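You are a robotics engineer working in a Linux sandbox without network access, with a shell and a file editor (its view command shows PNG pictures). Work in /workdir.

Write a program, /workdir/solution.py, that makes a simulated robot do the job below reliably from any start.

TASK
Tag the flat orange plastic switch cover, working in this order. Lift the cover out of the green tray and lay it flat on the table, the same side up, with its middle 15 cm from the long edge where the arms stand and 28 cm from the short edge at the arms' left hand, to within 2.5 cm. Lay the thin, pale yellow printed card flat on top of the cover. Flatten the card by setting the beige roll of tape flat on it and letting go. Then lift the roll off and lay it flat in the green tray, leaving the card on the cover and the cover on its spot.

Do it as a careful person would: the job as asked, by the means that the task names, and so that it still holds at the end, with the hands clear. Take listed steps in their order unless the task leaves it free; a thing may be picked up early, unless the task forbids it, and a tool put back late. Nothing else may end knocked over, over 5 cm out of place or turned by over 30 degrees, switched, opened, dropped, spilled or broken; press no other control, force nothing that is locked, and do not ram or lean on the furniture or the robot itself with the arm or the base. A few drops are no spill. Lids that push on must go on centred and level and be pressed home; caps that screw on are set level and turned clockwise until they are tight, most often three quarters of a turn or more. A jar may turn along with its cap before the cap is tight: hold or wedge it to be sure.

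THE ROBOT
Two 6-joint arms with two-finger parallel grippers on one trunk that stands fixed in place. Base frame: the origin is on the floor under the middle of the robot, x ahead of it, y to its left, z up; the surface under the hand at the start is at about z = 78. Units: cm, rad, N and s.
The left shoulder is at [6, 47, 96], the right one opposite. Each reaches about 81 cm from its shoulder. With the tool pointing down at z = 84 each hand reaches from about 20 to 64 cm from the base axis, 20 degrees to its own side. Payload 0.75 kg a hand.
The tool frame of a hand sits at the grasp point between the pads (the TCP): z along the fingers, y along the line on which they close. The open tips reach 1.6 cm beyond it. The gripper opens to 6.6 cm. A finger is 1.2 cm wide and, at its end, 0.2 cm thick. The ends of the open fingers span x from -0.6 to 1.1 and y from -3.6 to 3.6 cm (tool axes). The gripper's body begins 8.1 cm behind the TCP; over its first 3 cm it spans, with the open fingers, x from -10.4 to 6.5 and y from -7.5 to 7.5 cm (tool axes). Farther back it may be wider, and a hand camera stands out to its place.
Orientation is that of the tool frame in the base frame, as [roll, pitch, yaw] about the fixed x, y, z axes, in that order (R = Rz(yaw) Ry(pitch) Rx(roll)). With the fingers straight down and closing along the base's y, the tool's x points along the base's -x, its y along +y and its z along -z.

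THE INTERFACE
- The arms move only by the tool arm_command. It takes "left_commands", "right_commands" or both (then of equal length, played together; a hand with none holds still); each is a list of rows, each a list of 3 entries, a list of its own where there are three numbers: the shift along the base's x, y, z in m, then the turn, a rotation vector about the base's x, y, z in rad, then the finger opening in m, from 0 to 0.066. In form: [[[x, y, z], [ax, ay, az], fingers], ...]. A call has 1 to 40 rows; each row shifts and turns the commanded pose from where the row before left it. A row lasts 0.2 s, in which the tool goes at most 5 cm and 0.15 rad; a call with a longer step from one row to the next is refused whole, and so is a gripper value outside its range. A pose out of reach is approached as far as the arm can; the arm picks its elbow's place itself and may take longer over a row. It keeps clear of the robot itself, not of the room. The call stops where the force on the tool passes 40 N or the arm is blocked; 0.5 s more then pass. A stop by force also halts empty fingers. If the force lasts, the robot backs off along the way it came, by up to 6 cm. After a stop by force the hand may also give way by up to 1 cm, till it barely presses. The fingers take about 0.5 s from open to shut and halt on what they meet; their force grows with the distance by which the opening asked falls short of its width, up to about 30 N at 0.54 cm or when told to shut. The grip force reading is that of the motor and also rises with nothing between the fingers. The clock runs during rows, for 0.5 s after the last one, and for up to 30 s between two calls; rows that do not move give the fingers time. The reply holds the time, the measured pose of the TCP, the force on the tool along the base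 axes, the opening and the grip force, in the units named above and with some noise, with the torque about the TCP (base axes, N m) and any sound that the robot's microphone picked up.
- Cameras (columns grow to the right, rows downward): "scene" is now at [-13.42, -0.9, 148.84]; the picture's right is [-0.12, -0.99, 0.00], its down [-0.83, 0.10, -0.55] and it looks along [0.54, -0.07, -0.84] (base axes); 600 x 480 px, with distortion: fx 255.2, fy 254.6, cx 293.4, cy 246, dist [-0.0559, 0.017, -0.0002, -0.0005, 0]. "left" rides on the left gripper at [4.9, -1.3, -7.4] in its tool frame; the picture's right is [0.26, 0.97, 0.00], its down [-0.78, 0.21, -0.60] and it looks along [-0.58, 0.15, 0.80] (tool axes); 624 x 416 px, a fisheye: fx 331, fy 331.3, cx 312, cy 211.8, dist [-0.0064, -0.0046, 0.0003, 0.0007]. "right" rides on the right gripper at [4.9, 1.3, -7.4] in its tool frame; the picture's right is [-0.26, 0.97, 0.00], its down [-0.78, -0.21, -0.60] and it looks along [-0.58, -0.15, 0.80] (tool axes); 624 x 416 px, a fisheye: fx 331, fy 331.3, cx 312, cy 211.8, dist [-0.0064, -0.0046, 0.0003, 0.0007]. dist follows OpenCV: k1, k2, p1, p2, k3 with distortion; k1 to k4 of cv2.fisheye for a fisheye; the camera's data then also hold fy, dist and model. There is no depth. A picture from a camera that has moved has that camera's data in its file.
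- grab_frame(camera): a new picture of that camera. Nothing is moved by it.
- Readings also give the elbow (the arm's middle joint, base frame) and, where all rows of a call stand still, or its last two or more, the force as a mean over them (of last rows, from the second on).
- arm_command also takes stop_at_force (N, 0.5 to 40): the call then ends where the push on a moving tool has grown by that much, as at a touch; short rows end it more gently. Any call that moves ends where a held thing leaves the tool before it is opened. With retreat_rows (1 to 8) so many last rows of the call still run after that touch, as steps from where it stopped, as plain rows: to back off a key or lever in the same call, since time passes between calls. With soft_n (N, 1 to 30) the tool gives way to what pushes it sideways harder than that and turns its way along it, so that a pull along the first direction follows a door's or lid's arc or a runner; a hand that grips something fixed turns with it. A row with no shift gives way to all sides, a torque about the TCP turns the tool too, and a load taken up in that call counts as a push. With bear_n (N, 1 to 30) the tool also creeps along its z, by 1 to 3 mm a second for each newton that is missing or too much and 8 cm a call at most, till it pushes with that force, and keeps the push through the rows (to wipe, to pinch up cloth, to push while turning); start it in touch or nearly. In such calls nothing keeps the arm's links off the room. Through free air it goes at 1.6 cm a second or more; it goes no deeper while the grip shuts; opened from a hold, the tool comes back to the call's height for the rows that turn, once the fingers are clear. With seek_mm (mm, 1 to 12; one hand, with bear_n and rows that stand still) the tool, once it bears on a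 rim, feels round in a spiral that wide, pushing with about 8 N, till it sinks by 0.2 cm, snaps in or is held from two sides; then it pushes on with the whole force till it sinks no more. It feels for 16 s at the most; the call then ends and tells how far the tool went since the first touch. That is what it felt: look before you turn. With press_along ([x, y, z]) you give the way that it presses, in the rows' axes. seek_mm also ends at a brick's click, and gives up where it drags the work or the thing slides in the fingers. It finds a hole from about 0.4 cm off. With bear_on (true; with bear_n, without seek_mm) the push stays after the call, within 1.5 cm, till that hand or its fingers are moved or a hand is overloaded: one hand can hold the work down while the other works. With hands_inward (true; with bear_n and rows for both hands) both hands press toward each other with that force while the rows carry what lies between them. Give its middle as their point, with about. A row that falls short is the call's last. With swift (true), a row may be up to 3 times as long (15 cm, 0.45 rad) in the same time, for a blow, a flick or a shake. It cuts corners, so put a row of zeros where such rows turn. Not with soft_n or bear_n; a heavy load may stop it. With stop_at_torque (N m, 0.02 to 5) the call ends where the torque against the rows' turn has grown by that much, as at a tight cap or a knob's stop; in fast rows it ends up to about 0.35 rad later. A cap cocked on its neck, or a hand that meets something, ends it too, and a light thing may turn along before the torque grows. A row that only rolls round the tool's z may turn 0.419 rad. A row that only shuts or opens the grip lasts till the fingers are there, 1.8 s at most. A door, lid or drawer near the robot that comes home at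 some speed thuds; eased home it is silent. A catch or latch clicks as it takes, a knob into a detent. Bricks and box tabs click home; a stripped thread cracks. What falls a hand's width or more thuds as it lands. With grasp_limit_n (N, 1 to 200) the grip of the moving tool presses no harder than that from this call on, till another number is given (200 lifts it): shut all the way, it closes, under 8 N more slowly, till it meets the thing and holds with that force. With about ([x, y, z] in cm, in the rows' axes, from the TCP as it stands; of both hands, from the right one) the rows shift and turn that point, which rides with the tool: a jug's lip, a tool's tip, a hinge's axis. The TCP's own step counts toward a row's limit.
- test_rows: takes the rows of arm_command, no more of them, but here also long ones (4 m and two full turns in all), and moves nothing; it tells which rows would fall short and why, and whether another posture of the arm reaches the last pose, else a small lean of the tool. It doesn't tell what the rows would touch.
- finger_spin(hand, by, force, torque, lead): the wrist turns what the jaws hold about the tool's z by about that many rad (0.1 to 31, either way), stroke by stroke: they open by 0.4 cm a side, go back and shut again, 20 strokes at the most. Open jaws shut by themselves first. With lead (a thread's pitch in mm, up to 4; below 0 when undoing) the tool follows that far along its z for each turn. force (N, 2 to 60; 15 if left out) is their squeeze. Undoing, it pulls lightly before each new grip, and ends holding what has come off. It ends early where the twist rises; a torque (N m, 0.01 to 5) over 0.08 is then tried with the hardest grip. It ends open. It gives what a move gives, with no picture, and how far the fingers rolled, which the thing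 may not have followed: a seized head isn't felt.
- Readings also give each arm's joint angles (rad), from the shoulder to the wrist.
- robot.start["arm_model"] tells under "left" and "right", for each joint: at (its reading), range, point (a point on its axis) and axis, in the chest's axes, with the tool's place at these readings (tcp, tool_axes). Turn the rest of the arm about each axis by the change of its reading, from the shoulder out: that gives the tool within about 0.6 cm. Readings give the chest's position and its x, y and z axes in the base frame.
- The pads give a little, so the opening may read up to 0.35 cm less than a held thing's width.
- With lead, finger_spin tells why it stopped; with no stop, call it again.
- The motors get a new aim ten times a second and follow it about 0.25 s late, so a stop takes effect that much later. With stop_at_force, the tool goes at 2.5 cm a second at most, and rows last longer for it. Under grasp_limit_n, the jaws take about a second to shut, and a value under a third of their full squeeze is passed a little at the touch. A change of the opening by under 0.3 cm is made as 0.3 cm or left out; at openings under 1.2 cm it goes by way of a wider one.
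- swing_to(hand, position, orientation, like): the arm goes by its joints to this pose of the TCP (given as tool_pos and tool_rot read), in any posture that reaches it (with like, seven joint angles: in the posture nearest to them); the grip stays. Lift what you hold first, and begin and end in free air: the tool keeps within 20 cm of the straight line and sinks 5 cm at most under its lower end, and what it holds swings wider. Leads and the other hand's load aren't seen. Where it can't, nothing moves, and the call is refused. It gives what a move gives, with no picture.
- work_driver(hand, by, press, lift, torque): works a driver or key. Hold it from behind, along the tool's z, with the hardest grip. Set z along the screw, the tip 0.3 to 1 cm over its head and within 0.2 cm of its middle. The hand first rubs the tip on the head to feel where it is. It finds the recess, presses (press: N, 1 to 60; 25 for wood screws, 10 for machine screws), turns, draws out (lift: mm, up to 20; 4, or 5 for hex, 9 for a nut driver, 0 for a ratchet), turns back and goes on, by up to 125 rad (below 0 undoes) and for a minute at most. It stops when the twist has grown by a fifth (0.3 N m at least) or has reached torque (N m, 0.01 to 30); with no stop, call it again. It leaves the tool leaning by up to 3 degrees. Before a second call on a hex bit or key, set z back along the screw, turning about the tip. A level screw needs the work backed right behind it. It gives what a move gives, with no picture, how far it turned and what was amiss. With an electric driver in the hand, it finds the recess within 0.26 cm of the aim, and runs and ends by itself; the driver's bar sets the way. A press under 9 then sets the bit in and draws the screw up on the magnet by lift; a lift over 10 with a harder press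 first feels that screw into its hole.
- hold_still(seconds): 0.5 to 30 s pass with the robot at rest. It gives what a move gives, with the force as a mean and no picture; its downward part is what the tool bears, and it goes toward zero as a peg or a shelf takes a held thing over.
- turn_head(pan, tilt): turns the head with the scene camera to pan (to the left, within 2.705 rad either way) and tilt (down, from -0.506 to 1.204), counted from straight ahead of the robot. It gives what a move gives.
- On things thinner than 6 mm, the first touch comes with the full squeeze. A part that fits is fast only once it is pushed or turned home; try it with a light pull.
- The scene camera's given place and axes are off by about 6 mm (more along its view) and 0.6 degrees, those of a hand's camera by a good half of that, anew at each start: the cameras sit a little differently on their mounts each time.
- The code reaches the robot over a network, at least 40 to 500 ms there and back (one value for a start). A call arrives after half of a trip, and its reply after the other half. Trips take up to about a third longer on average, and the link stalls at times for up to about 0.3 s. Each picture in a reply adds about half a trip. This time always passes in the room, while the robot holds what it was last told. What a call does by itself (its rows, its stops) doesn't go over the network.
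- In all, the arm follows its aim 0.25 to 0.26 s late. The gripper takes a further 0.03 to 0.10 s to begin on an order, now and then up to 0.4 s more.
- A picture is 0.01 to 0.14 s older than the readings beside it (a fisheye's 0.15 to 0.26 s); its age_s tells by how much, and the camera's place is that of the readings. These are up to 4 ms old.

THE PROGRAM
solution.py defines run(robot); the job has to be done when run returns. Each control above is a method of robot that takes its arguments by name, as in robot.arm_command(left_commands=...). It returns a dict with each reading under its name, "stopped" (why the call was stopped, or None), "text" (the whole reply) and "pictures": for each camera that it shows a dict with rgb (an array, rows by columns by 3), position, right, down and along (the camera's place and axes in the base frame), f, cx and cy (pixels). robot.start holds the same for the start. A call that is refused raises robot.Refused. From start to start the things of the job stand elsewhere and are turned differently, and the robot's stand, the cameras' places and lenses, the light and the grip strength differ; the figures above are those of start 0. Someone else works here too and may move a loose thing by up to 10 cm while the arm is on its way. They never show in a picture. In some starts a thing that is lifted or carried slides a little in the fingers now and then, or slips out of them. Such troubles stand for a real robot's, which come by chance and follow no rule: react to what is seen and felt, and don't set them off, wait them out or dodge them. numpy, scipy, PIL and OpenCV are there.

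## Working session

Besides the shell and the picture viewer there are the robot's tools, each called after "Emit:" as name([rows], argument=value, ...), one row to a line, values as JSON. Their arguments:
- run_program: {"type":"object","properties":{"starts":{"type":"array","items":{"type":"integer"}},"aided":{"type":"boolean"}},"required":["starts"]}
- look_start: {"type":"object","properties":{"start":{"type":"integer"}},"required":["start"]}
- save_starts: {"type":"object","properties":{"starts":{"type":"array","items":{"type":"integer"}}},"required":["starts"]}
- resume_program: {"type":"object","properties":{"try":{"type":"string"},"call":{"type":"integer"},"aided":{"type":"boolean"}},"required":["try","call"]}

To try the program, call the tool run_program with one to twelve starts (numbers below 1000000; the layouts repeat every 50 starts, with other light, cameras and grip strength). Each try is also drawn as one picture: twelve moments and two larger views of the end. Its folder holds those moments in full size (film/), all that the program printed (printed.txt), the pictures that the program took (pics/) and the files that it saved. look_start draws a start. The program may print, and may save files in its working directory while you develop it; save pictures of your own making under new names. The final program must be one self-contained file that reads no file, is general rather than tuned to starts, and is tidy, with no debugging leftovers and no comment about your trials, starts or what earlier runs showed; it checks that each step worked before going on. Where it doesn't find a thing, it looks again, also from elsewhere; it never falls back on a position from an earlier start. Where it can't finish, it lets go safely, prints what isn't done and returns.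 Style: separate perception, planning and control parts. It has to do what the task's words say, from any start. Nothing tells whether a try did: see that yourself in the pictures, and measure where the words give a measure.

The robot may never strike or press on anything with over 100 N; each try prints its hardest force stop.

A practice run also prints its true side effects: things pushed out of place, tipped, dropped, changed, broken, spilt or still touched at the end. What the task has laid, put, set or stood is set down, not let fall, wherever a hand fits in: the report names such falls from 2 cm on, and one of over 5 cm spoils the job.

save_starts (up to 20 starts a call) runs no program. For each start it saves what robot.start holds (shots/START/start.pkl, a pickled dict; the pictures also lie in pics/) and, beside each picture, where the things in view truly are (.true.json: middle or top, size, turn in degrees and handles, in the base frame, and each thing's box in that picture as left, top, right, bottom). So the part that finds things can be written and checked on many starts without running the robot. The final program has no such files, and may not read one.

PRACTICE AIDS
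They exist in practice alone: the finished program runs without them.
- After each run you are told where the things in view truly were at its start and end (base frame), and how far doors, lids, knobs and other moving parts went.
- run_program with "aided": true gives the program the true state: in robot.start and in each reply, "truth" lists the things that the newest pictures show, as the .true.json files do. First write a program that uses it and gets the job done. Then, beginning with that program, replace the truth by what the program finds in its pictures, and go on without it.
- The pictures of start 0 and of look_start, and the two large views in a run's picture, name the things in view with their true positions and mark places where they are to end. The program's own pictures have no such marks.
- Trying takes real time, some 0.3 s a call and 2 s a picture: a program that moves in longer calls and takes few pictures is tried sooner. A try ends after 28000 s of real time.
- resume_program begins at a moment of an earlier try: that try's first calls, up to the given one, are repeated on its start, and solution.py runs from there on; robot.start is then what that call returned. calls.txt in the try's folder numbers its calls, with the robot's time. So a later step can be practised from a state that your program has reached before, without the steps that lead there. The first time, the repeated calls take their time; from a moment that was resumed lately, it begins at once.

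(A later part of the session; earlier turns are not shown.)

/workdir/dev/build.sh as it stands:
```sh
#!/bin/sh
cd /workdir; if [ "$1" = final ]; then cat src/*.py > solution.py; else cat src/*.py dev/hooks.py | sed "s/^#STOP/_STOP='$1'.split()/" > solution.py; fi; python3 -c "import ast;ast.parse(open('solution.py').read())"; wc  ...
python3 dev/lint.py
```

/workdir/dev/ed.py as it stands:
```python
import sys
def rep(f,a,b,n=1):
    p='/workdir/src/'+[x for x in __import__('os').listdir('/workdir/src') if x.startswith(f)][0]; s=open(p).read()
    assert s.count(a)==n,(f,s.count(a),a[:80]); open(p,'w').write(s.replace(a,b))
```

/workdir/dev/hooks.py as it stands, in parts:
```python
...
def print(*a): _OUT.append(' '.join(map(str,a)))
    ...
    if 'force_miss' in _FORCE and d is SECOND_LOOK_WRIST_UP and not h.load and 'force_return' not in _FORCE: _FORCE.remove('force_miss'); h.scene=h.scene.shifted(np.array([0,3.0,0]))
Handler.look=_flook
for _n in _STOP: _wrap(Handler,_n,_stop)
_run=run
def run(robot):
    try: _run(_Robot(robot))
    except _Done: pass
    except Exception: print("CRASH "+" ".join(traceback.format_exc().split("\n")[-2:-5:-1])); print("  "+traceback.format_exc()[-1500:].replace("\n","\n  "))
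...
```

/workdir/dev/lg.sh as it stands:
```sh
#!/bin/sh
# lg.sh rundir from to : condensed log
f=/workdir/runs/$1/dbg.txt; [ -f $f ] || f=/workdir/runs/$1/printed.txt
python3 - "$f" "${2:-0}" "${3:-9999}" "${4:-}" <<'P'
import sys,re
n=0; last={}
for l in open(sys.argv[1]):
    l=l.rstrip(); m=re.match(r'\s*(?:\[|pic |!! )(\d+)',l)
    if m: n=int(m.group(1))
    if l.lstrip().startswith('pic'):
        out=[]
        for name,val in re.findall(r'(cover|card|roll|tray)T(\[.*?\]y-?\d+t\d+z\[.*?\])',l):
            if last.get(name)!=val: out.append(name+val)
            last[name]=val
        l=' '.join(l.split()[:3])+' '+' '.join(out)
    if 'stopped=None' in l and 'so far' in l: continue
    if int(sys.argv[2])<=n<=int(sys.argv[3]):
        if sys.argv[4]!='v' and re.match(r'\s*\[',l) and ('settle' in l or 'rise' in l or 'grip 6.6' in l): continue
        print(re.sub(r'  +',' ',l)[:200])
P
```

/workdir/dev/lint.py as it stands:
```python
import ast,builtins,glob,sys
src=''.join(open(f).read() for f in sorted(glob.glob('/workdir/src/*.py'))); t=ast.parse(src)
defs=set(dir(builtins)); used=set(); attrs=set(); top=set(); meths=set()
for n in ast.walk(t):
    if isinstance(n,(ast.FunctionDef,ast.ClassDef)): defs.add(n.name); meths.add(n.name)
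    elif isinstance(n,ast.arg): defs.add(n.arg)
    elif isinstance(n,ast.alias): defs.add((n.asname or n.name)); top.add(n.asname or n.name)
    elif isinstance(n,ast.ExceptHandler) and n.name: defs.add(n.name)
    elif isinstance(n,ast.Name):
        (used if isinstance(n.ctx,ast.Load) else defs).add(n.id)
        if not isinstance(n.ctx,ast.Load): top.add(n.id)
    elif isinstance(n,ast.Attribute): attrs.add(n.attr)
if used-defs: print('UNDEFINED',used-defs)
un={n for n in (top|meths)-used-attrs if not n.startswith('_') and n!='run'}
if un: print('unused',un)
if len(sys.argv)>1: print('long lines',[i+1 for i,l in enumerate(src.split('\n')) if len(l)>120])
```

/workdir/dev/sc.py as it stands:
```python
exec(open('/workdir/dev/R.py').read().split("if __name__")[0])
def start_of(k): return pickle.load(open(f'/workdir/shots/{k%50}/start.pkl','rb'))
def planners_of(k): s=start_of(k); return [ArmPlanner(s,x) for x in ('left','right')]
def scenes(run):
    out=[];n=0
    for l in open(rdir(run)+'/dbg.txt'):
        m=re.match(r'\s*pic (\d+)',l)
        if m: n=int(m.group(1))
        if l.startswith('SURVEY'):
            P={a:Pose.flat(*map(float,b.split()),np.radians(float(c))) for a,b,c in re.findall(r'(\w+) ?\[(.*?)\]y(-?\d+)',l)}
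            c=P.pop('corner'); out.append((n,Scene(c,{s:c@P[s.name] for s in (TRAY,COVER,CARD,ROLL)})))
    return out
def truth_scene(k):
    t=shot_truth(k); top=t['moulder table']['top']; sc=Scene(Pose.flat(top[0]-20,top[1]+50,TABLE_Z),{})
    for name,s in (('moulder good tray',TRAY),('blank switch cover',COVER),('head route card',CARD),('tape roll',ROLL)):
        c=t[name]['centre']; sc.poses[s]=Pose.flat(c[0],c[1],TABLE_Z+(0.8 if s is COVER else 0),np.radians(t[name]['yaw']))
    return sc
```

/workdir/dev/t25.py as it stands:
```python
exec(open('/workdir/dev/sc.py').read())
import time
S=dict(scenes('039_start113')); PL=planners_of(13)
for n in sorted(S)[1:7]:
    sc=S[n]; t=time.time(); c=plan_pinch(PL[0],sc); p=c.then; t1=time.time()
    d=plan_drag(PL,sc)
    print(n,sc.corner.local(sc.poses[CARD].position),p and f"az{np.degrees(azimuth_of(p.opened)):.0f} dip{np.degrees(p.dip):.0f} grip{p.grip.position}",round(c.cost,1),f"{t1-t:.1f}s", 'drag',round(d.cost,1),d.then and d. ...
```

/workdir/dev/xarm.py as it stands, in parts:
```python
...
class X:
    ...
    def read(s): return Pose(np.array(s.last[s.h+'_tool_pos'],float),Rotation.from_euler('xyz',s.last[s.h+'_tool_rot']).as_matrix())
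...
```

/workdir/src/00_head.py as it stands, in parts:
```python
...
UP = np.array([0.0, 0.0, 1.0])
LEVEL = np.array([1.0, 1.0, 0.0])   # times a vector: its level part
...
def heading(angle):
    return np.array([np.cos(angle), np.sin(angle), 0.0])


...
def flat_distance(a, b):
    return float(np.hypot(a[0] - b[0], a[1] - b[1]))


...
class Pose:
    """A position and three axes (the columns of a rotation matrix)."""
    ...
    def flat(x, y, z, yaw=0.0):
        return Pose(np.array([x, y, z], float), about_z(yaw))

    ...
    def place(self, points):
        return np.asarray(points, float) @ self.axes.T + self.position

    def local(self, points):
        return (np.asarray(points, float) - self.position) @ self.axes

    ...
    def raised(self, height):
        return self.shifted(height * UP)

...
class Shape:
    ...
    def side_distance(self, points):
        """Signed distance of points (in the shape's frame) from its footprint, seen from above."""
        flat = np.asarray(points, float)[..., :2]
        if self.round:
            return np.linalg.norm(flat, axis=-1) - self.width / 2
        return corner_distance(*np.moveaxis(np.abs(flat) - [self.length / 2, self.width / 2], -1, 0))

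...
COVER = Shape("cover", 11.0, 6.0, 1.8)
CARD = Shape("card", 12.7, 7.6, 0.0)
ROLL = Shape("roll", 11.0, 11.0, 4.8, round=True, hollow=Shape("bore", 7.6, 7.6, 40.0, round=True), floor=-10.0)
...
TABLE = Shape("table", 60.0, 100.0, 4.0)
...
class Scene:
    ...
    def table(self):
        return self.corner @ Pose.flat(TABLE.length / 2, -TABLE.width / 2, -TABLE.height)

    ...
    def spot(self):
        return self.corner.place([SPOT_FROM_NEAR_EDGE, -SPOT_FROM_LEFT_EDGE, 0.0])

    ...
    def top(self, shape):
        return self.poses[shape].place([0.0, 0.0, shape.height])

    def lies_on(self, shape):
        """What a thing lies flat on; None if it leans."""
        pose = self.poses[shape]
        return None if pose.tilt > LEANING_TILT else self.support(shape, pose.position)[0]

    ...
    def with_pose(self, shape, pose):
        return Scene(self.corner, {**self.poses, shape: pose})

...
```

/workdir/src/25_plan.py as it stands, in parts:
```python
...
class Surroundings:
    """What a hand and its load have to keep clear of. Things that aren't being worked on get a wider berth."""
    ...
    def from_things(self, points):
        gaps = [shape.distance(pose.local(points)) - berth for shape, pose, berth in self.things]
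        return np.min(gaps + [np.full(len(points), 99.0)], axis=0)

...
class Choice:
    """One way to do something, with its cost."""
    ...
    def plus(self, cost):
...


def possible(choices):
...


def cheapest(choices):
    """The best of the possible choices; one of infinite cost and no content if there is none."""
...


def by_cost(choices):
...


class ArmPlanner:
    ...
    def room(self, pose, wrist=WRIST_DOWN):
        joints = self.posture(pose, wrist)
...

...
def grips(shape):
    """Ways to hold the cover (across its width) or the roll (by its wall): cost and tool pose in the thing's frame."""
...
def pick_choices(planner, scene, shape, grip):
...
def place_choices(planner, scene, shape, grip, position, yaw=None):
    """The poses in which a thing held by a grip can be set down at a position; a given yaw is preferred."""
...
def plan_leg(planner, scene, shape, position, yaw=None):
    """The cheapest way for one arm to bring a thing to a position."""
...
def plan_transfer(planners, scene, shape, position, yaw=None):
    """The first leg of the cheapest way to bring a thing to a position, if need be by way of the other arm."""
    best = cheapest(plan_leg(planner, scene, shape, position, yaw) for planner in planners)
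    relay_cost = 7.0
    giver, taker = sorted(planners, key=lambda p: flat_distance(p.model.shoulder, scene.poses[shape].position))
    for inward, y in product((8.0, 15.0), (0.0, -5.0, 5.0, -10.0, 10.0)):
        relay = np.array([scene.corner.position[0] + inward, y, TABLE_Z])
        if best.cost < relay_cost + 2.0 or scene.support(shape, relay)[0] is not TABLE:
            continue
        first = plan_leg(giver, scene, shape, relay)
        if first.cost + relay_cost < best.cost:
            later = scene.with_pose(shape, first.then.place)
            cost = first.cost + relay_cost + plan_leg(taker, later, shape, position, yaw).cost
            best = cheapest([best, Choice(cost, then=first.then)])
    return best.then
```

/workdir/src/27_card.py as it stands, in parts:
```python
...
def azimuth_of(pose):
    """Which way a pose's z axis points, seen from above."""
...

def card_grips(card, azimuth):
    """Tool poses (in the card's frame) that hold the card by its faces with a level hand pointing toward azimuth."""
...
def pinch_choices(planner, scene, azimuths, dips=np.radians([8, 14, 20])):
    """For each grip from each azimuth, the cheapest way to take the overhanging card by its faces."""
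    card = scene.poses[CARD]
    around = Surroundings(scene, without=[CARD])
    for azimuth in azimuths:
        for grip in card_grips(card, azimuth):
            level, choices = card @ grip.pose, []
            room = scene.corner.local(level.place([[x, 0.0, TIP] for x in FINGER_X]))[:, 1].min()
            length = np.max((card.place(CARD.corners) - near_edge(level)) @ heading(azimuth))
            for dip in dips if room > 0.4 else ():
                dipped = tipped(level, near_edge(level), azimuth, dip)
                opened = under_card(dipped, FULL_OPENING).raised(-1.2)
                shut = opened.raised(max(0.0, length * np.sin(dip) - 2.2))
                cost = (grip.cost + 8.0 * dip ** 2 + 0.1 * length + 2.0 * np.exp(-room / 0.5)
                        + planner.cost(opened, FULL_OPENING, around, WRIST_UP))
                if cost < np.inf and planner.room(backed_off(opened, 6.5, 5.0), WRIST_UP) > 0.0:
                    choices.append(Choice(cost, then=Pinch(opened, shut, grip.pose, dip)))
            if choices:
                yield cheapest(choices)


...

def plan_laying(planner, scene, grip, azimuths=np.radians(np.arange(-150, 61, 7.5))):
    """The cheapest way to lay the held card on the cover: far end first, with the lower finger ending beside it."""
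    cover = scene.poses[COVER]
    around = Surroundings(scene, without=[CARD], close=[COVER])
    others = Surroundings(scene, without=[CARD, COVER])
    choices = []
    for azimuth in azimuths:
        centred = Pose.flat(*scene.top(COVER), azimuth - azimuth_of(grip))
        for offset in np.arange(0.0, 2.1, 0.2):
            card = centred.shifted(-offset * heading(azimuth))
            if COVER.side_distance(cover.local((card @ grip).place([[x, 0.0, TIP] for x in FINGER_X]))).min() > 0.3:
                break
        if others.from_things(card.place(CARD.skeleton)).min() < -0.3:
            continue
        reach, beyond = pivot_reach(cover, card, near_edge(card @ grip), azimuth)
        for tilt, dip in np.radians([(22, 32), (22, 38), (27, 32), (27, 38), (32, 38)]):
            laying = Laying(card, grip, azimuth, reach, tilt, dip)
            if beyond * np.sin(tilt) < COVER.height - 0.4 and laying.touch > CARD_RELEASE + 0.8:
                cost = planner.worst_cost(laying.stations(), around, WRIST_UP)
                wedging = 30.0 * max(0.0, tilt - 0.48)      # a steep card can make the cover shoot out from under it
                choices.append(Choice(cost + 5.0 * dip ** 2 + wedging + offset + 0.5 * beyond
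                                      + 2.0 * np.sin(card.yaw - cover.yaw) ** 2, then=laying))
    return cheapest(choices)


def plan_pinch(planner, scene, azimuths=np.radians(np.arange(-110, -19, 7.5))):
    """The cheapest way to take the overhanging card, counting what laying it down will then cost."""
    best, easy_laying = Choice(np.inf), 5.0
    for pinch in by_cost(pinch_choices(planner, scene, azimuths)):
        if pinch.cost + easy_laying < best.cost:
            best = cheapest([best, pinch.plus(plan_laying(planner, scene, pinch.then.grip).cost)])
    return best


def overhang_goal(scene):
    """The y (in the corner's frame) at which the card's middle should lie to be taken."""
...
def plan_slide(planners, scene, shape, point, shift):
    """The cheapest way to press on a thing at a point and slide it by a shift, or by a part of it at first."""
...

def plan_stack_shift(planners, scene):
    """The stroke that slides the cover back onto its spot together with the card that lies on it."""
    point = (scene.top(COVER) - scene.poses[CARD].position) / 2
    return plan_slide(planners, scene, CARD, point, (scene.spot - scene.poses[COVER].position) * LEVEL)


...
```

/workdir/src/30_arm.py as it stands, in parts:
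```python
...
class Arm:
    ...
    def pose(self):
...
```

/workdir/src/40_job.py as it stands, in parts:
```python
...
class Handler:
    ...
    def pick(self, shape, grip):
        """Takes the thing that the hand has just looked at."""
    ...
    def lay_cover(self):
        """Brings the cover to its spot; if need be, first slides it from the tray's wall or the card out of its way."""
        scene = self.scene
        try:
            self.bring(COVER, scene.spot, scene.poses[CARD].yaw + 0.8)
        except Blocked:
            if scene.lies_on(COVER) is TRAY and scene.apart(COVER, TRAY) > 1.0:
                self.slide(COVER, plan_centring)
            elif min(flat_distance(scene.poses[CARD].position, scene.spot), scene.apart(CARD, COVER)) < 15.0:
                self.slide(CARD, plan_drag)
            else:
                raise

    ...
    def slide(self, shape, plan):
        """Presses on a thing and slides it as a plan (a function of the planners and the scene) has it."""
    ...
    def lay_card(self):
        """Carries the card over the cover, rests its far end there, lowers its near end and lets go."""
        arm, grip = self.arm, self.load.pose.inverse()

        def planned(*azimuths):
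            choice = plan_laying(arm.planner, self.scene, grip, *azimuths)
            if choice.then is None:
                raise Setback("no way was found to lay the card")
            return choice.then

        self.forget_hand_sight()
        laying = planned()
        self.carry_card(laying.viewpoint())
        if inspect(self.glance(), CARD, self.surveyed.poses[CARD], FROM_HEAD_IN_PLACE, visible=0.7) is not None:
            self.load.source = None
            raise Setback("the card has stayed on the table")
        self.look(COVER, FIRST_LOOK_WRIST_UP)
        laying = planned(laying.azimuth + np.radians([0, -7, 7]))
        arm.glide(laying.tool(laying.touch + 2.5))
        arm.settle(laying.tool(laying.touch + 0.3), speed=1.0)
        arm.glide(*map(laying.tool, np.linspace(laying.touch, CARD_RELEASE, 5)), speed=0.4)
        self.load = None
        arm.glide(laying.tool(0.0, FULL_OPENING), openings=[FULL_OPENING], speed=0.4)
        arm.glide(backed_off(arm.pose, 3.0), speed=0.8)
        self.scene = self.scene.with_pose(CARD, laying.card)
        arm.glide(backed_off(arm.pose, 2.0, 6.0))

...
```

```bash
cd /workdir; python3 dev/chk.py '040*'; dev/lg.sh 040_start125 0 200 | grep -E 'SURVEY|STEP|LEG|Setback|Blocked|DRAG|PINCH|CRASH|pic.*scene .' | cut -c1-190 | head -40; echo; grep -E 'SURVEY|STEP|LEG|Setback|Blocked|DRAG|PINCH|LAY|locate cover' runs/040_start124/dbg.txt | cut -c1-190 | sed -n 8,34p
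```

```text
040_start118 CKKRT. roll-card[0.3 0.5 2.4] t0 card-cover[-0.3 -0.9  0.9] t0 az0 dip27-38 r7.5
040_start119 CKKRT. roll-card[-0.1 -0.5  2.4] t0 card-cover[0.1 0.6 0.9] t0 az-8 dip22-32 r12.7
040_start120 CKKRT. roll-card[-0.2  0.1  2.4] t0 card-cover[ 0.5 -0.1  0.9] t0 az7 dip27-32 r8.6
040_start121 CKKRT. roll-card[ 0.2 -0.2  2.4] t0 card-cover[-0.1  0.6  0.9] t0 az7 dip22-32 r12.7
040_start122 C!CCKKRT. roll-card[-0.6 -0.3  2.4] t0 card-cover[1.1 0.8 0.9] t0 az15 dip22-32 r12.3
040_start123 CKKRT. roll-card[-0.5  0.   2.4] t0 card-cover[ 1.1 -0.3  0.9] t0 az15 dip22-32 r12.4
040_start124 C!CCKK!KRT. roll-card[ 0.3 -0.1  2.4] t0 card-cover[-0.5 -0.2  0.9] t0 az0 dip27-38 r10.0
040_start125 CC!CC!C!C!C!C!C!C!C!  
040_start126 CKKRT. roll-card[ 0.7 -0.4  2.4] t0 card-cover[0.1 0.6 0.9] t0 az0 dip22-32 r13.0
040_start127 CKKRT. roll-card[-0.1 -0.4  2.4] t0 card-cover[1.  0.7 0.9] t0 az7 dip22-32 r12.9
040_start128 CKKRT. roll-card[-0.3 -0.6  2.4] t0 card-cover[0.1 0.5 0.9] t0 az7 dip27-32 r7.6
040_start163 CKKR!RT. roll-card[-1.3  1.   2.4] t0 card-cover[-0.3 -0.6  0.9] t0 az-7 dip22-32 r10.4
pic 4 scene cover[50.0, -19.7, 79.7]y0t0z[78.8, 80.6] card[70.9, 26.8, 78.0]y70t0z[78.0, 78.0] roll[43.8, 25.1, 80.4]y-81t0z[78.0, 82.8]
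SURVEY corner [35.4 41.33 78. ]y0 tray[ 15.05 -59.67 0. ]y-0 cover[ 15.26 -59.86 0.8 ]y-0 card[ 36.36 -13.06 0. ]y70 roll[ 8.93 -14.84 0. ]y-3
STEP lay_cover
LEG cover right tilt28lo [ 51.05 -18.42 78.8 ]y0 -> [43.4 5. 78. ]y45
pic 34 scene cover[42.7, 4.1, 78.9]y46t0z[78.0, 79.8]
SURVEY corner [35.5 41.56 78. ]y0 tray[ 15.09 -59.87 0. ]y-0 cover[ 7.86 -36.13 0. ]y46 card[ 36.29 -13.21 0. ]y70 roll[ 8.84 -15.04 0. ]y-3
STEP lay_cover
LEG cover left tilt10lo [43.51 5.46 78. ]y-133 -> [50.62 13.62 78. ]y-60
Setback: the left hand doesn't see the cover where it was
SURVEY corner [35.17 41.21 78. ]y1 tray[ 15.02 -59.62 0. ]y-0 cover[ 15.56 -35.53 0. ]y42 card[ 36.54 -13.11 0. ]y70 roll[ 9.09 -14.76 0. ]y-4
STEP lay_cover
LEG cover None
SURVEY corner [35.17 41.45 78. ]y0 tray[ 15.29 -59.8 0. ]y-0 cover[ 15.7 -35.7 0. ]y42 card[ 36.59 -13.18 0. ]y70 roll[ 9.15 -14.95 0. ]y-3
LEG roll None
LEG roll None
LEG roll None
LEG roll left tilt42lo [44.41 26.56 78. ]y27 -> [69.35 13.68 78. ]y0
LEG roll left tilt0hi [44.41 26.56 78. ]y162 -> [42.21 34.5 78. ]y165
LEG roll left tilt28lo [44.41 26.56 78. ]y42 -> [63.35 13.64 78. ]y0
DRAG 11.8 (array([-2.66, 9.8 , 0. ]), np.float64(32.0))
LEG roll left tilt42lo [44.41 26.56 78. ]y27 -> [69.35 13.68 78. ]y0
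pic 68 scene roll[68.0, 11.7, 83.2]y-112t4z[80.3, 86.0]
pic 76 scene roll[69.2, 11.9, 80.4]y-111t0z[78.0, 82.8]
SURVEY corner [35.27 41.9 78. ]y0 tray[ 15.45 -60.18 0. ]y0 cover[ 15.77 -36.07 0. ]y42 card[ 36.56 -13.43 0. ]y70 roll[ 34.93 -28.38 0. ]y-1
STEP lay_cover
LEG cover None
SURVEY corner [35.27 41.78 78. ]y0 tray[ 15.32 -60.08 0. ]y-0 cover[ 15.69 -35.98 0. ]y42 card[ 36.52 -13.39 0. ]y70 roll[ 34.85 -28.34 0. ]y-2
LEG roll None
LEG roll None
LEG roll None
LEG roll None
Setback: no free place was found for the roll
SURVEY corner [35.4 41.33 78. ]y0 tray[ 15.06 -59.68 0. ]y-0 cover[ 15.47 -35.58 0. ]y42 card[ 36.38 -13.02 0. ]y70 roll[ 34.68 -27.97 0. ]y-1
STEP lay_cover
LEG cover None
SURVEY corner [35.17 41.43 78. ]y1 tray[ 15.16 -59.81 0. ]y-0 cover[ 15.63 -35.71 0. ]y42 card[ 36.57 -13.2 0. ]y70 roll[ 34.83 -28.15 0. ]y-2
LEG roll None
LEG roll None
LEG roll None
LEG roll None

SURVEY corner [29.9 24.6 78. ]y0 tray[ 22.36 -54.67   0.  ]y-1 cover[ 16.9  -53.49   0.8 ]y-1 card[ 22.3  -15.66   0.  ]y5 roll[  6.1 -17.6   0. ]y-3
STEP lay_cover
LEG cover right tilt0lo [ 46.8  -28.89  78.8 ]y-1 -> [37.9 -5.  78. ]y90
  locate cover exp [ 46.8  -28.89  78.8 ]y-1 -> [ 46.8  -28.64  78.8 ]y-1 lean[ 2.8  1.1 -6.3] rise0.13 vis0.72 m1.00 odd0.3
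  locate cover exp [ 46.8  -28.64  78.8 ]y-1 -> [ 46.83 -28.44  78.8 ]y-0 lean[ 2.6  1.4 -6.3] rise0.18 vis0.75 m1.00 odd0.4
  locate cover exp [ 46.83 -28.44  78.8 ]y-0 -> [ 46.76 -28.47  78.8 ]y-0 lean[ 2.7  1.2 -6.3] rise0.13 vis0.72 m1.00 odd0.3
SURVEY corner [29.9  24.82 78.  ]y-0 tray[ 22.48 -54.82   0.  ]y-0 cover[  7.79 -29.88   0.  ]y-89 card[ 22.33 -15.84   0.  ]y5 roll[  6.15 -17.87   0.  ]y-6
STEP lay_cover
LEG cover right tilt20lo [37.63 -5.07 78.  ]y91 -> [44.84 -3.21 78.  ]y75
  locate cover exp [37.63 -5.07 78.  ]y91 -> [37.26 -4.76 78.  ]y91 lean[ 1.9  3.3 -5.5] rise0.53 vis1.00 m1.00 odd1.3
  locate cover exp [37.26 -4.76 78.  ]y91 -> [37.23 -4.69 78.  ]y91 lean[ 1.4  3.  -5.5] rise0.46 vis0.77 m1.00 odd0.6
SURVEY corner [29.9  24.82 78.  ]y-0 tray[ 22.47 -54.83   0.  ]y-0 cover[ 14.97 -28.12   0.  ]y75 card[ 22.33 -15.84   0.  ]y5 roll[  6.21 -17.82   0.  ]y1
STEP move_card
PINCH None
DRAG 10.9 (array([ 0.03, 14.54,  0.  ]), np.float64(10.0))
DRAG 10.9 (array([ 0.03, 14.54,  0.  ]), np.float64(10.0))
SURVEY corner [30.   24.36 78.  ]y0 tray[ 22.03 -54.51   0.  ]y-1 cover[ 14.69 -27.75   0.  ]y75 card[22.09 -0.99  0.  ]y5 roll[  5.9 -17.4   0. ]y6
STEP move_card
PINCH az-80 dip8 grip[-1.88  3.7  -0.  ] cost7.7
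DRAG 8.8 (array([ 3.91, -0.29,  0.  ]), np.float64(10.0))
LAY None
Setback: no way was found to lay the card
SURVEY corner [29.9  24.36 78.  ]y0 tray[ 22.13 -54.5    0.  ]y-1 cover[ 14.78 -27.74   0.  ]y75 card[22.27 -1.06  0.  ]y4 roll[  6.01 -17.4    0.  ]y6
STEP move_card
PINCH az-65 dip8 grip[-2.03  3.83 -0.  ] cost7.7
DRAG 8.8 (array([ 3.73, -0.22,  0.  ]), np.float64(10.0))
LAY az0 dip27-38 r10.0 card[43.4  -3.32 79.8 ]y69 cover[44.8  -3.32 78.  ]y75 cost5.4
```

```bash
cd /workdir && dev/lg.sh 040_start124 84 112 v | cut -c1-190; cat > dev/t26.py <<'E'
exec(open('/workdir/dev/sc.py').read())
S=scenes('040_start125'); PL=planners_of(25)
n,sc=S[2]; print(n,sc.spot,_ if 0 else sc.poses[COVER].position,np.degrees(sc.poses[COVER].yaw), PL[0].model.shoulder)
for pl in PL:
  for g in by_cost(grips(COVER)):
    picks=list(pick_choices(pl,sc,COVER,g.pose)); places=possible(place_choices(pl,sc,COVER,g.pose,sc.spot))
    print(pl.side,round(np.degrees(np.arccos(-g.pose.axes[2,2]))),'lo' if g.pose.axes[0,0]<0 else 'hi',[(round(np.degrees(p.pose.yaw)),round(p.cost,1),round(pl.room(p.pose@g.pose),2),round(pl.room((p.pose@g.pose).raised(6)),2)) for p in picks],[round(np.degrees(p.pose.yaw)) for p in places])
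E
python3 dev/t26.py
```

```text
pic 85 scene card[52.2, 23.9, 78.0]y5t0z[78.0, 78.0]
SURVEY corner [30. 24.36 78. ]y0 tray[ 22.03 -54.51 0. ]y-1 cover[ 14.69 -27.75 0. ]y75 card[22.09 -0.99 0. ]y5 roll[ 5.9 -17.4 0. ]y6
STEP move_card
PINCH az-80 dip8 grip[-1.88 3.7 -0. ] cost7.7
DRAG 8.8 (array([ 3.91, -0.29, 0. ]), np.float64(10.0))
 [86 t146] l at[ 39.49 48.37 114.33] w6.55 grip 6.6 0.1
 [89 t155] l at[42.09 31.33 87.13] w6.55 swing_to err[-2.02 -0.1 2.08][0.5 1.2 3. ] q [-0.11 0.56 2.21 -1.52 -1.39 1.96]
pic 90 left 
 locate card exp [52.09 23.46 78. ]y5 -> [52.95 24.77 78. ]y5 lean[ 0.7 -1.4 -2.6] rise-0.26 vis0.75 m1.00 odd0.4
pic 91 scene 
 inspect card rel [-0.02 0.03 0. ][ 0. -0. -0.5] vis1.00 m0.99 odd0.1
 [92 t158] l at[48.1 31.54 79.67] w6.55 settle err[-0.13 0.26 -0.38][0. 0.1 0.5]
pic 93 left 
 locate card exp [52.95 24.77 78. ]y5 -> [53.05 24.76 78. ]y5 lean[ 0.8 -1.2 -2.7] rise-0.21 vis0.96 m0.98 odd0.1
 [94 t159] l at[50.48 30.46 80.02] w6.55 settle err[-0.02 0.17 -0.03][0.1 0.1 0.2]
 [95 t161] l at[50.99 27.76 79.82] w6.55 settle err[ 0.06 -0.07 -0.23][0. 0.3 0.2]
 [96 t162] l at[51.03 27.76 79.79] w1.39 take_card err[ 0.04 0. -0.03][0. 0.2 0.1]
 [97 t164] l at[51.07 27.75 79.77] w0.00 grip 0.0 23.6
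LAY None
Setback: no way was found to lay the card
 [98 t164] l at[51.07 27.74 79.98] w6.61 return_card err[ 0.08 -0.02 -0.05][ 0.1 -0.1 0.1]
 [99 t166] l at[50.25 31.31 80.31] w6.61 settle err[ 0.06 -0.3 -0.2 ][-0.3 0.6 -0.5]
 [100 t168] l at[50.34 31.56 88.36] w6.61 rise err[0.09 0.25 0.05][-0.1 -0.4 0.3]
pic 103 scene card[52.2, 23.8, 78.0]y5t0z[78.0, 78.0]
SURVEY corner [29.9 24.36 78. ]y0 tray[ 22.13 -54.5 0. ]y-1 cover[ 14.78 -27.74 0. ]y75 card[22.27 -1.06 0. ]y4 roll[ 6.01 -17.4 0. ]y6
STEP move_card
PINCH az-65 dip8 grip[-2.03 3.83 -0. ] cost7.7
DRAG 8.8 (array([ 3.73, -0.22, 0. ]), np.float64(10.0))
 [104 t179] l at[ 57.09 49.64 133.23] w6.61 grip 6.6 0.0
 [105 t184] l at[40. 31.13 85.16] w6.61 swing_to err[-0.94 -0.01 0.11][0.2 1.3 1.4] q [-0.07 0.57 2.43 -1.21 -1.37 1.72]
pic 106 left 
 locate card exp [52.17 23.39 78. ]y4 -> [52.85 24.6 78. ]y4 lean[ 0.6 -1.3 -3.2] rise-0.08 vis1.00 m0.97 odd0.3
pic 107 scene 
 inspect card rel [-0. 0. 0.][ 0. -0. -0.] vis1.00 m1.00 odd0.1
 [108 t186] l at[45. 31.21 79.81] w6.61 settle err[-0.25 0.2 -0.25][-0. 0.4 0.3]
pic 109 left 
 locate card exp [52.85 24.6 78. ]y4 -> [52.96 24.68 78. ]y4 lean[ 0.6 -1.3 -3.3] rise-0.03 vis1.00 m0.97 odd0.1
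 [110 t188] l at[49.7 30.09 79.92] w6.61 settle err[-0.08 -0.11 -0.13][ 0.1 -0.1 0.1]
 [111 t190] l at[50.86 27.87 79.87] w6.61 settle err[ 0.02 -0.06 -0.18][-0.2 0.2 0. ]
 [112 t191] l at[50.92 27.89 79.79] w1.45 take_card err[ 0.06 0.02 -0.08][0.1 0.2 0.1]
46 [50.66 13.48 78.  ] [51.35  5.96 78.  ] 43.0 [ 5.98 47.01 95.99]
left 0 lo [] [0, 15, 30, 45, 60, 75, 90, 105, 120, 135, 165, 180, -165, -150, -135, -120, -105, -90, -75, -60, -45, -30, -15]
left 0 hi [] [0, 15, 30, 45, 60, 75, 90, 105, 120, 135, 150, 165, 180, -165, -150, -135, -120, -105, -90, -75, -60, -45, -15]
left 10 lo [] [0, 15, 30, 45, 60, 75, -150, -135, -120, -105, -90, -75, -60, -45, -30, -15]
left 10 hi [] [0, 15, 30, 45, 60, 75, -150, -135, -120, -105, -90, -75, -60, -45, -30, -15]
left 20 lo [] [0, 15, 30, 45, 60, -135, -120, -105, -90, -75, -60, -45, -30, -15]
left 20 hi [] [0, 15, 30, 45, 60, -135, -120, -105, -90, -75, -60, -45, -30, -15]
left 28 lo [] [0, 15, 30, 45, 60, -135, -120, -15]
left 28 hi [] [0, 15, 30, 45, 60, -105]
left 35 lo [] [0, 15, 30, 45, -120, -15]
left 35 hi [] [15, 30, 45]
left 42 lo [] [15, 30, 45]
left 42 hi [] [15, 30, 45]
right 0 lo [] []
right 0 hi [] []
right 10 lo [] []
right 10 hi [] []
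right 20 lo [(43, inf, -inf, -inf)] []
right 20 hi [] []
right 28 lo [(43, inf, -inf, -inf)] []
right 28 hi [(43, inf, np.float64(0.01), np.float64(0.0))] []
right 35 lo [(43, np.float64(6.0), np.float64(0.03), np.float64(0.01))] []
right 35 hi [(43, np.float64(inf), np.float64(0.04), np.float64(0.03))] []
right 42 lo [(43, np.float64(2.0), np.float64(0.12), np.float64(0.12))] []
right 42 hi [(43, np.float64(inf), np.float64(0.07), np.float64(0.05))] []
```

```bash
cd /workdir && cat > dev/t27.py <<'E'
exec(open('/workdir/dev/sc.py').read())
S=dict(scenes('040_start124')); PL=planners_of(24); sc=S[85]; pl=PL[0]
for az in (-80,-65):
  for g in card_grips(sc.poses[CARD],np.radians(az)):
    r=[(a,plan_laying(pl,sc,g.pose,[np.radians(a)]).cost) for a in np.arange(-60,61,2.5)]
    print(az,g.pose.position,[(float(a),round(float(c),1)) for a,c in r if c<99])
E
python3 dev/t27.py | cut -c1-260
```

```text
-80 [5.15 3.71 0.  ] []
-80 [4.14 3.73 0.  ] []
-80 [3.14 3.74 0.  ] [(15.0, 7.3)]
-80 [2.14 3.7  0.  ] []
-80 [1.13 3.71 0.  ] []
-80 [0.13 3.73 0.  ] []
-80 [-0.88  3.74 -0.  ] [(-7.5, 6.8)]
-80 [-1.88  3.7  -0.  ] [(-12.5, 6.7), (-10.0, 5.8)]
-80 [-2.88  3.71 -0.  ] [(-17.5, 6.8), (-15.0, 5.6), (-12.5, 5.3), (-10.0, 5.3)]
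-80 [-3.89  3.73 -0.  ] [(-22.5, 6.7), (-20.0, 5.5), (-17.5, 5.2), (-15.0, 5.0), (-12.5, 5.1), (-10.0, 5.4)]
-80 [-4.89  3.74 -0.  ] [(-27.5, 7.1), (-25.0, 5.4), (-22.5, 4.8), (-20.0, 4.8), (-17.5, 4.9), (-15.0, 5.0), (-12.5, 5.0), (-10.0, 5.3), (-7.5, 5.6)]
-65 [4.4  3.84 0.  ] []
-65 [3.34 3.82 0.  ] []
-65 [2.27 3.86 0.  ] [(15.0, 7.6)]
-65 [1.21 3.84 0.  ] [(7.5, 6.3), (10.0, 6.0), (12.5, 7.1)]
-65 [0.15 3.83 0.  ] [(0.0, 7.3), (2.5, 6.4), (5.0, 5.7), (7.5, 5.7)]
-65 [-0.91  3.82  0.  ] [(-5.0, 7.9), (-2.5, 6.5), (0.0, 5.7), (2.5, 5.5), (5.0, 5.7), (7.5, 6.0)]
-65 [-1.99  3.85 -0.  ] [(-7.5, 6.9), (-5.0, 5.8), (-2.5, 5.4), (0.0, 5.3), (2.5, 5.5), (5.0, 5.7), (7.5, 6.2)]
-65 [-3.05  3.84 -0.  ] [(-12.5, 7.1), (-10.0, 5.9), (-7.5, 5.5), (-5.0, 5.3), (-2.5, 5.3), (0.0, 5.4), (2.5, 5.7), (5.0, 6.0), (7.5, 7.0)]
-65 [-4.11  3.83 -0.  ] [(-17.5, 7.1), (-15.0, 6.0), (-12.5, 5.6), (-10.0, 5.3), (-7.5, 5.2), (-5.0, 5.3), (-2.5, 5.4), (0.0, 5.6), (2.5, 5.9), (5.0, 6.8)]
-65 [-5.17  3.81 -0.  ] [(-22.5, 7.3), (-20.0, 6.1), (-17.5, 5.7), (-15.0, 5.4), (-12.5, 5.3), (-10.0, 5.2), (-7.5, 5.2), (-5.0, 5.3), (-2.5, 5.6), (0.0, 5.8), (2.5, 6.6), (5.0, 8.9)]
```

```bash
cd /workdir && python3 - <<'E'
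exec(open('dev/ed.py').read())
rep('27','''def plan_laying(planner, scene, grip, azimuths=np.radians(np.arange(-150, 61, 7.5))):
    """The cheapest way to lay the held card on the cover: far end first, with the lower finger ending beside it."""
''','''def laying_choices(planner, scene, grip, azimuths):
    """For each azimuth, the best way to lay the held card: far end first, the lower finger ending beside the cover."""
''')
rep('27','''    choices = []
    for azimuth in azimuths:
        centred = Pose.flat(*scene.top(COVER), azimuth - azimuth_of(grip))
''','''    for azimuth in azimuths:
        centred, choices = Pose.flat(*scene.top(COVER), azimuth - azimuth_of(grip)), []
''')
rep('27','''                                      + 2.0 * np.sin(card.yaw - cover.yaw) ** 2, then=laying))
    return cheapest(choices)
''','''                                      + 2.0 * np.sin(card.yaw - cover.yaw) ** 2, then=laying))
        yield cheapest(choices)


def plan_laying(planner, scene, grip, azimuths=np.radians(np.arange(-150, 61, 2.5))):
    return cheapest(laying_choices(planner, scene, grip, azimuths))


def laying_cost(planner, scene, grip):
    """What it will cost to lay the card from a grip, given that the very best way may then not be open."""
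    choices = by_cost(laying_choices(planner, scene, grip, np.radians(np.arange(-150, 61, 7.5))))
    best, second = [*(choice.cost for choice in choices), np.inf, np.inf][:2]
    return min(second, best + 2.0)
''')
rep('27','''pinch.plus(plan_laying(planner, scene, pinch.then.grip).cost)''','''pinch.plus(laying_cost(planner, scene, pinch.then.grip))''')
rep('27','best, easy_laying = Choice(np.inf), 5.0','best, easy_laying = Choice(np.inf), 5.2')
rep('40','laying.azimuth + np.radians([0, -7, 7])','laying.azimuth + np.radians(np.arange(-7.5, 8.0, 2.5))')
rep('25','''    """The first leg of the cheapest way to bring a thing to a position, if need be by way of the other arm."""
    best = cheapest(plan_leg(planner, scene, shape, position, yaw) for planner in planners)
    relay_cost = 7.0
    giver, taker = sorted(planners, key=lambda p: flat_distance(p.model.shoulder, scene.poses[shape].position))
    for inward, y in product((8.0, 15.0), (0.0, -5.0, 5.0, -10.0, 10.0)):
''','''    """The first leg of the cheapest way to bring a thing to a position, if need be by way of a place between."""
    def direct(start):
        return cheapest(plan_leg(planner, start, shape, position, yaw) for planner in planners)

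    best, relay_cost = direct(scene), 7.0
    for inward, y, giver in product((8.0, 15.0), (0.0, -5.0, 5.0, -10.0, 10.0), planners):
''')
rep('25','''            later = scene.with_pose(shape, first.then.place)
            cost = first.cost + relay_cost + plan_leg(taker, later, shape, position, yaw).cost
            best = cheapest([best, Choice(cost, then=first.then)])
''','''            best = cheapest([best, first.plus(relay_cost + direct(scene.with_pose(shape, first.then.place)).cost)])
''')
E
cat > dev/t26.py <<'E'
exec(open('/workdir/dev/sc.py').read())
import time
S=scenes('040_start125'); PL=planners_of(25)
for n,sc in S[:6]:
    t=time.time(); r=plan_transfer(PL,sc,COVER,sc.spot,sc.poses[CARD].yaw+0.8)
    print(n,r and (r.side,r.pick.position,r.place.position,np.degrees(r.place.yaw)),time.time()-t)
    c=plan_slide(PL,sc,COVER,np.zeros(3),(sc.spot-sc.poses[COVER].position)*LEVEL); print('   slide',c.cost,c.then and (c.then.side,c.then.shift))
E
python3 dev/t26.py; python3 dev/t25.py
```

```text
4 ('right', array([ 50.66, -18.53,  78.8 ]), array([43.4,  5. , 78. ]), np.float64(45.0)) 0.9820356369018555
   slide 3.285187274381299 ('right', array([-0.05,  6.37, -0.  ]))
34 ('left', array([43.36,  5.43, 78.  ]), array([50.5 , 13.56, 78.  ]), np.float64(-60.00000000000005)) 0.20139288902282715
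   slide 0.10914898311264742 ('left', array([7.14, 8.13, 0.  ]))
46 ('right', array([51.35,  5.96, 78.  ]), array([43.17,  5.  , 78.  ]), np.float64(14.999999999999998)) 0.6544957160949707
   slide 0.3969291356955038 ('left', array([-0.69,  7.52,  0.  ]))
48 ('right', array([50.87,  5.75, 78.  ]), array([43.17, 10.  , 78.  ]), np.float64(74.99999999999999)) 0.6629538536071777
   slide 0.40508629349473624 ('left', array([-0.7,  7.7,  0. ]))
76 ('right', array([51.04,  5.83, 78.  ]), array([43.27, 10.  , 78.  ]), np.float64(74.99999999999999)) 0.6448392868041992
   slide 0.20727820963416982 ('left', array([-0.77,  8.07,  0.  ]))
78 ('right', array([50.96,  5.8 , 78.  ]), array([43.27, 10.  , 78.  ]), np.float64(74.99999999999999)) 0.6382429599761963
   slide 0.2061357705548879 ('left', array([-0.69,  7.98,  0.  ]))
31 [ 26.52 -10.34   0.  ] None inf 0.0s drag 12.8 [3.64 8.98 0.  ] 5.6s
49 [33.65 -1.74  0.  ] az-35 dip20 grip[-0.74  4.04  0.  ] 15.5 0.5s drag 11.9 [0.01 0.44 0.  ] 6.2s
68 [33.7  -1.46  0.  ] az-50 dip8 grip[-0.76  3.95  0.  ] 10.9 0.7s drag 12.2 [-3.7   0.16  0.  ] 5.4s
94 [33.73 -1.63  0.  ] az-35 dip20 grip[-0.57  4.03  0.  ] 15.3 0.4s drag 14.1 [0.28 0.33 0.  ] 3.5s
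114 [34.15 -1.56  0.  ] az-35 dip20 grip[-0.64  4.02  0.  ] 15.2 0.4s drag 14.6 [-4.14  0.33  0.  ] 3.3s
133 [30.06 -0.88  0.  ] az-42 dip8 grip[-3.62  3.97 -0.  ] 10.1 0.9s drag 13.8 [-0.06 -0.42  0.  ] 4.0s
```

```bash
cd /workdir && cat > dev/t28.py <<'E'
exec(open('/workdir/dev/sc.py').read())
from multiprocessing import Pool
def one(k):
    rng=np.random.default_rng(k); sc0=truth_scene(k); PL=planners_of(k); out=[]
    leg=plan_transfer(PL,sc0,COVER,sc0.spot,sc0.poses[CARD].yaw+0.8)
    for i in range(14):
        for _ in range(100):
            p=Pose.flat(*(leg.place.position+rng.uniform(5,10)*heading(rng.uniform(0,6.3))),leg.place.yaw+rng.uniform(-.5,.5)); pts=p.place(COVER.skeleton)
            if Surroundings(sc0,without=[COVER],close=[CARD,ROLL]).from_things(pts+0.1*UP).min()>0.5 and TABLE.side_distance(sc0.table.local(pts)).max()<0: break
        sc=sc0.with_pose(COVER,p); r=plan_transfer(PL,sc,COVER,sc.spot,sc.poses[CARD].yaw+0.8)
        if r is None:
            c=plan_slide(PL,sc,COVER,np.zeros(3),(sc.spot-p.position)*LEVEL)
            far=sc.with_pose(ROLL,Pose.flat(*sc.corner.place([50,-10,0]))); r2=plan_transfer(PL,far,COVER,sc.spot)
            out.append(f"{p.position[:2].round()}y{np.degrees(p.yaw):.0f} spot{sc.spot[:2].round()} slide{c.cost:.1f} noroll{r2 is not None}")
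    return k,out
with Pool(2) as p:
    for k,o in p.imap(one,[k for k in range(30) if k!=19]):
        for x in o: print(k,x,flush=True)
E
time python3 dev/t28.py
```

```text
1 [50. -3.]y129 spot[45. -8.] slide0.3 norollTrue
1 [48. -3.]y162 spot[45. -8.] slide0.2 norollTrue
2 [48.  3.]y6 spot[45. -3.] slide0.5 norollTrue
3 [43.  7.]y24 spot[45. -3.] slide0.5 norollTrue
6 [47.  2.]y15 spot[45. -3.] slide0.5 norollTrue
6 [51.  4.]y12 spot[45. -3.] slide0.6 norollTrue
6 [37.  0.]y-13 spot[45. -3.] slide0.2 norollTrue
6 [45.  3.]y35 spot[45. -3.] slide0.4 norollTrue
7 [53. -3.]y107 spot[45. -3.] slide0.5 norollTrue
7 [52.  2.]y92 spot[45. -3.] slide0.8 norollTrue
8 [52.  7.]y39 spot[50.  2.] slide0.6 norollTrue
8 [57.  9.]y38 spot[50.  2.] slide0.7 norollFalse
10 [56. 10.]y74 spot[50.  2.] slide0.5 norollFalse
10 [49. 10.]y40 spot[50.  2.] slide0.6 norollTrue
10 [56.  7.]y45 spot[50.  2.] slide0.6 norollFalse
10 [59.  1.]y78 spot[50.  2.] slide2.3 norollFalse
11 [53. -0.]y18 spot[45. -3.] slide0.8 norollTrue
11 [51.  1.]y26 spot[45. -3.] slide0.7 norollTrue
14 [46. -1.]y9 spot[45. -8.] slide0.2 norollTrue
14 [49. -0.]y19 spot[45. -8.] slide0.4 norollTrue
15 [53. -3.]y172 spot[45. -8.] slide0.6 norollTrue
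16 [55.  4.]y72 spot[50. -3.] slide2.3 norollFalse
16 [44.  3.]y20 spot[50. -3.] slide0.3 norollTrue
17 [55.  5.]y31 spot[50.  2.] slide1.0 norollTrue
18 [57. -9.]y86 spot[50. -3.] slide0.5 norollFalse
20 [49.  5.]y104 spot[45. -3.] slide0.6 norollTrue
21 [48.  5.]y10 spot[45. -3.] slide0.5 norollTrue
21 [47.  7.]y20 spot[45. -3.] slide0.9 norollTrue
21 [40.  5.]y-3 spot[45. -3.] slide0.2 norollTrue
21 [48.  5.]y13 spot[45. -3.] slide0.4 norollTrue
22 [52.  8.]y21 spot[50.  2.] slide0.5 norollTrue
22 [42.  6.]y22 spot[50.  2.] slide0.5 norollTrue
22 [43.  6.]y23 spot[50.  2.] slide0.5 norollTrue
22 [56.  6.]y27 spot[50.  2.] slide0.9 norollFalse
23 [60.  3.]y64 spot[50.  2.] slide1.9 norollFalse
24 [40. -2.]y42 spot[45. -3.] slide0.2 norollTrue
25 [44. -2.]y45 spot[50. 12.] slide0.4 norollFalse
26 [53. -3.]y7 spot[45. -3.] slide0.5 norollTrue
26 [54. -3.]y-16 spot[45. -3.] slide0.8 norollTrue
27 [52.  2.]y18 spot[50. -3.] slide0.7 norollTrue
27 [45. -2.]y18 spot[50. -3.] slide0.2 norollTrue
27 [54.  4.]y9 spot[50. -3.] slide2.4 norollTrue
28 [48.  3.]y61 spot[45. -3.] slide0.6 norollTrue
real	0m27.580s
user	0m52.287s
sys	0m0.169s
```

```bash
cd /workdir && python3 - <<'E'
exec(open('dev/ed.py').read())
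rep('27','''def plan_stack_shift(''','''def plan_cover_shift(planners, scene):
    """The stroke that slides the cover over the table to its spot, provided that nothing lies in its way."""
    cover, around = scene.poses[COVER], Surroundings(scene, without=[COVER], close=[CARD, ROLL])
    shift = (scene.spot - cover.position) * LEVEL
    gaps = [around.from_things(cover.place(COVER.skeleton) + share * shift).min() for share in np.linspace(0.0, 1.0, 9)]
    if scene.lies_on(COVER) is not TABLE or min(gaps[1:]) < np.clip(gaps[0], 0.1, 0.4):
        return Choice(np.inf)
    return plan_slide(planners, scene, COVER, np.zeros(3), shift)


def plan_stack_shift(''')
rep('40','''        """Brings the cover to its spot; if need be, first slides it from the tray's wall or the card out of its way."""
''','''        """Brings the cover to its spot. Where no hand fits around it, slides it, or the card out of its way."""
''')
rep('40','''                self.slide(COVER, plan_centring)
''','''                self.slide(COVER, plan_centring)
            elif plan_cover_shift(self.planners, scene).cost < np.inf:
                self.slide(COVER, plan_cover_shift)
                self.dropped.discard(COVER)
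''')
E
sed -i 's/c=plan_slide(PL,sc,COVER,np.zeros(3),(sc.spot-p.position)\*LEVEL)/c=plan_cover_shift(PL,sc)/' dev/t28.py; python3 dev/t28.py | grep -c . ; python3 dev/t28.py | grep inf; dev/build.sh; grep -n 'Setback: the left hand' -B3 -A6 runs/040_start125/dbg.txt | cut -c1-140 | head -14
```

```text
43
2215 solution.py
54-   pic 42 left coverT[50.3, 4.4, 78.9]y42t0z[78.0, 79.8] cardT[70.9, 26.8, 78.0]y70t0z[78.0, 78.0] rollT[43.8, 25.1, 80.4]y-81t0z[78.0, 8
55-  locate cover exp [42.49  3.31 78.  ]y-133 -> None nofit
56-  locate cover exp [42.49  3.31 78.  ]y-133 -> None nofit
57:Setback: the left hand doesn't see the cover where it was
58-  [43 t63] l at[42.64  3.04 90.07] w6.59 rise err[ 0.11 -0.31 -0.32][0.1 0.3 0.5]
59-   pic 46 scene coverT[50.3, 4.4, 78.9]y42t0z[78.0, 79.8] cardT[70.9, 26.8, 78.0]y70t0z[78.0, 78.0] rollT[43.8, 25.1, 80.4]y-81t0z[78.0, 
60-SURVEY corner [35.17 41.21 78.  ]y1 tray[ 15.02 -59.62   0.  ]y-0 cover[ 15.56 -35.53   0.  ]y42 card[ 36.54 -13.11   0.  ]y70 roll[  9.0
61-STEP lay_cover
62-LEG cover None
63-   pic 48 scene coverT[50.3, 4.4, 78.9]y42t0z[78.0, 79.8] cardT[70.9, 26.8, 78.0]y70t0z[78.0, 78.0] rollT[43.8, 25.1, 80.4]y-81t0z[78.0, 
```

```bash
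cd /workdir && python3 - <<'E'
p='dev/hooks.py'; s=open(p).read()
s=s.replace("Handler.look=_flook\n","""Handler.look=_flook
_pt=plan_transfer
def plan_transfer(P,sc,sh,*a):
    if 'force_block' in _FORCE and sh is COVER and sc.lies_on(COVER) is TABLE: return None
    return _pt(P,sc,sh,*a)
""")
open(p,'w').write(s)
E
dev/build.sh force_block
```

```text
2219 solution.py
```

Emit:
resume_program(try="040_start125", call=43, aided=true)

```text
start 125: the program ran to its end; ended at 83 s after 21 calls; force stops 0; side effects: none; picture: runs/041_start125/film.png
truly, at the start (base frame, cm): blank switch cover middle [50.0, -19.7, 79.7], turned 0.0 degrees; moulder table top [55.0, -10.0, 78.0], turned 0.0 degrees; head route card middle [70.9, 26.8, 78.0], turned 70.0 degrees; tape roll middle [43.8, 25.1, 80.4], turned -81.0 degrees; moulder good tray top [50.0, -19.7, 78.8], turned 0.0 degrees; moulder good tray middle [50.0, -19.7, 81.0], turned 0.0 degrees; measuring jug middle [53.0, -44.6, 85.2], turned 90.0 degrees
truly, at the end (base frame, cm): blank switch cover middle [50.3, 4.4, 78.9], turned 42.0 degrees; moulder table top [55.0, -10.0, 78.0], turned 0.0 degrees; head route card middle [70.9, 26.8, 78.0], turned 70.0 degrees; tape roll middle [43.8, 25.1, 80.4], turned -81.0 degrees; moulder good tray top [50.0, -19.7, 78.8], turned 0.0 degrees; measuring jug middle [53.0, -44.6, 85.2], turned 90.0 degrees
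CRASH KeyError: Shape(name='tray', length=26.0, width=20.0, height=6.0, round=False, hollow=Shape(name='well', length=22.0, width=16.0, height=40.0, round=False, hollow=None, floor=0.0), floor=0.8)                                                  ~~~ | KeyError: Shape(name='tray', length=26.0, width=20.0, height=6.0, roun | CRASH KeyError: Shape(name='tray', length=26.0, width=20.0, height=6.0, round=False, hollow=Shape(name='well', length=22.0, width=16.0, height=40.0, round=False, hollow=None, floor=0.0), floor=0.8)                                                  ~~~ | KeyError: Shape(name='tray', length=26.0, width=20.0, height=6.0, roun | CRASH KeyError: Shape(name='tray', length=26.0, width=20.0, height=6.0, round=False, hollow=Shape(name='well', length=22.0, width=16.0, height=40.0, round=False, hollow=None, floor=0.0), floor=0.8)                                                  ~~~ | KeyError: Shape(name='tray', length=26.0, width=20.0, height=6.0, roun
```

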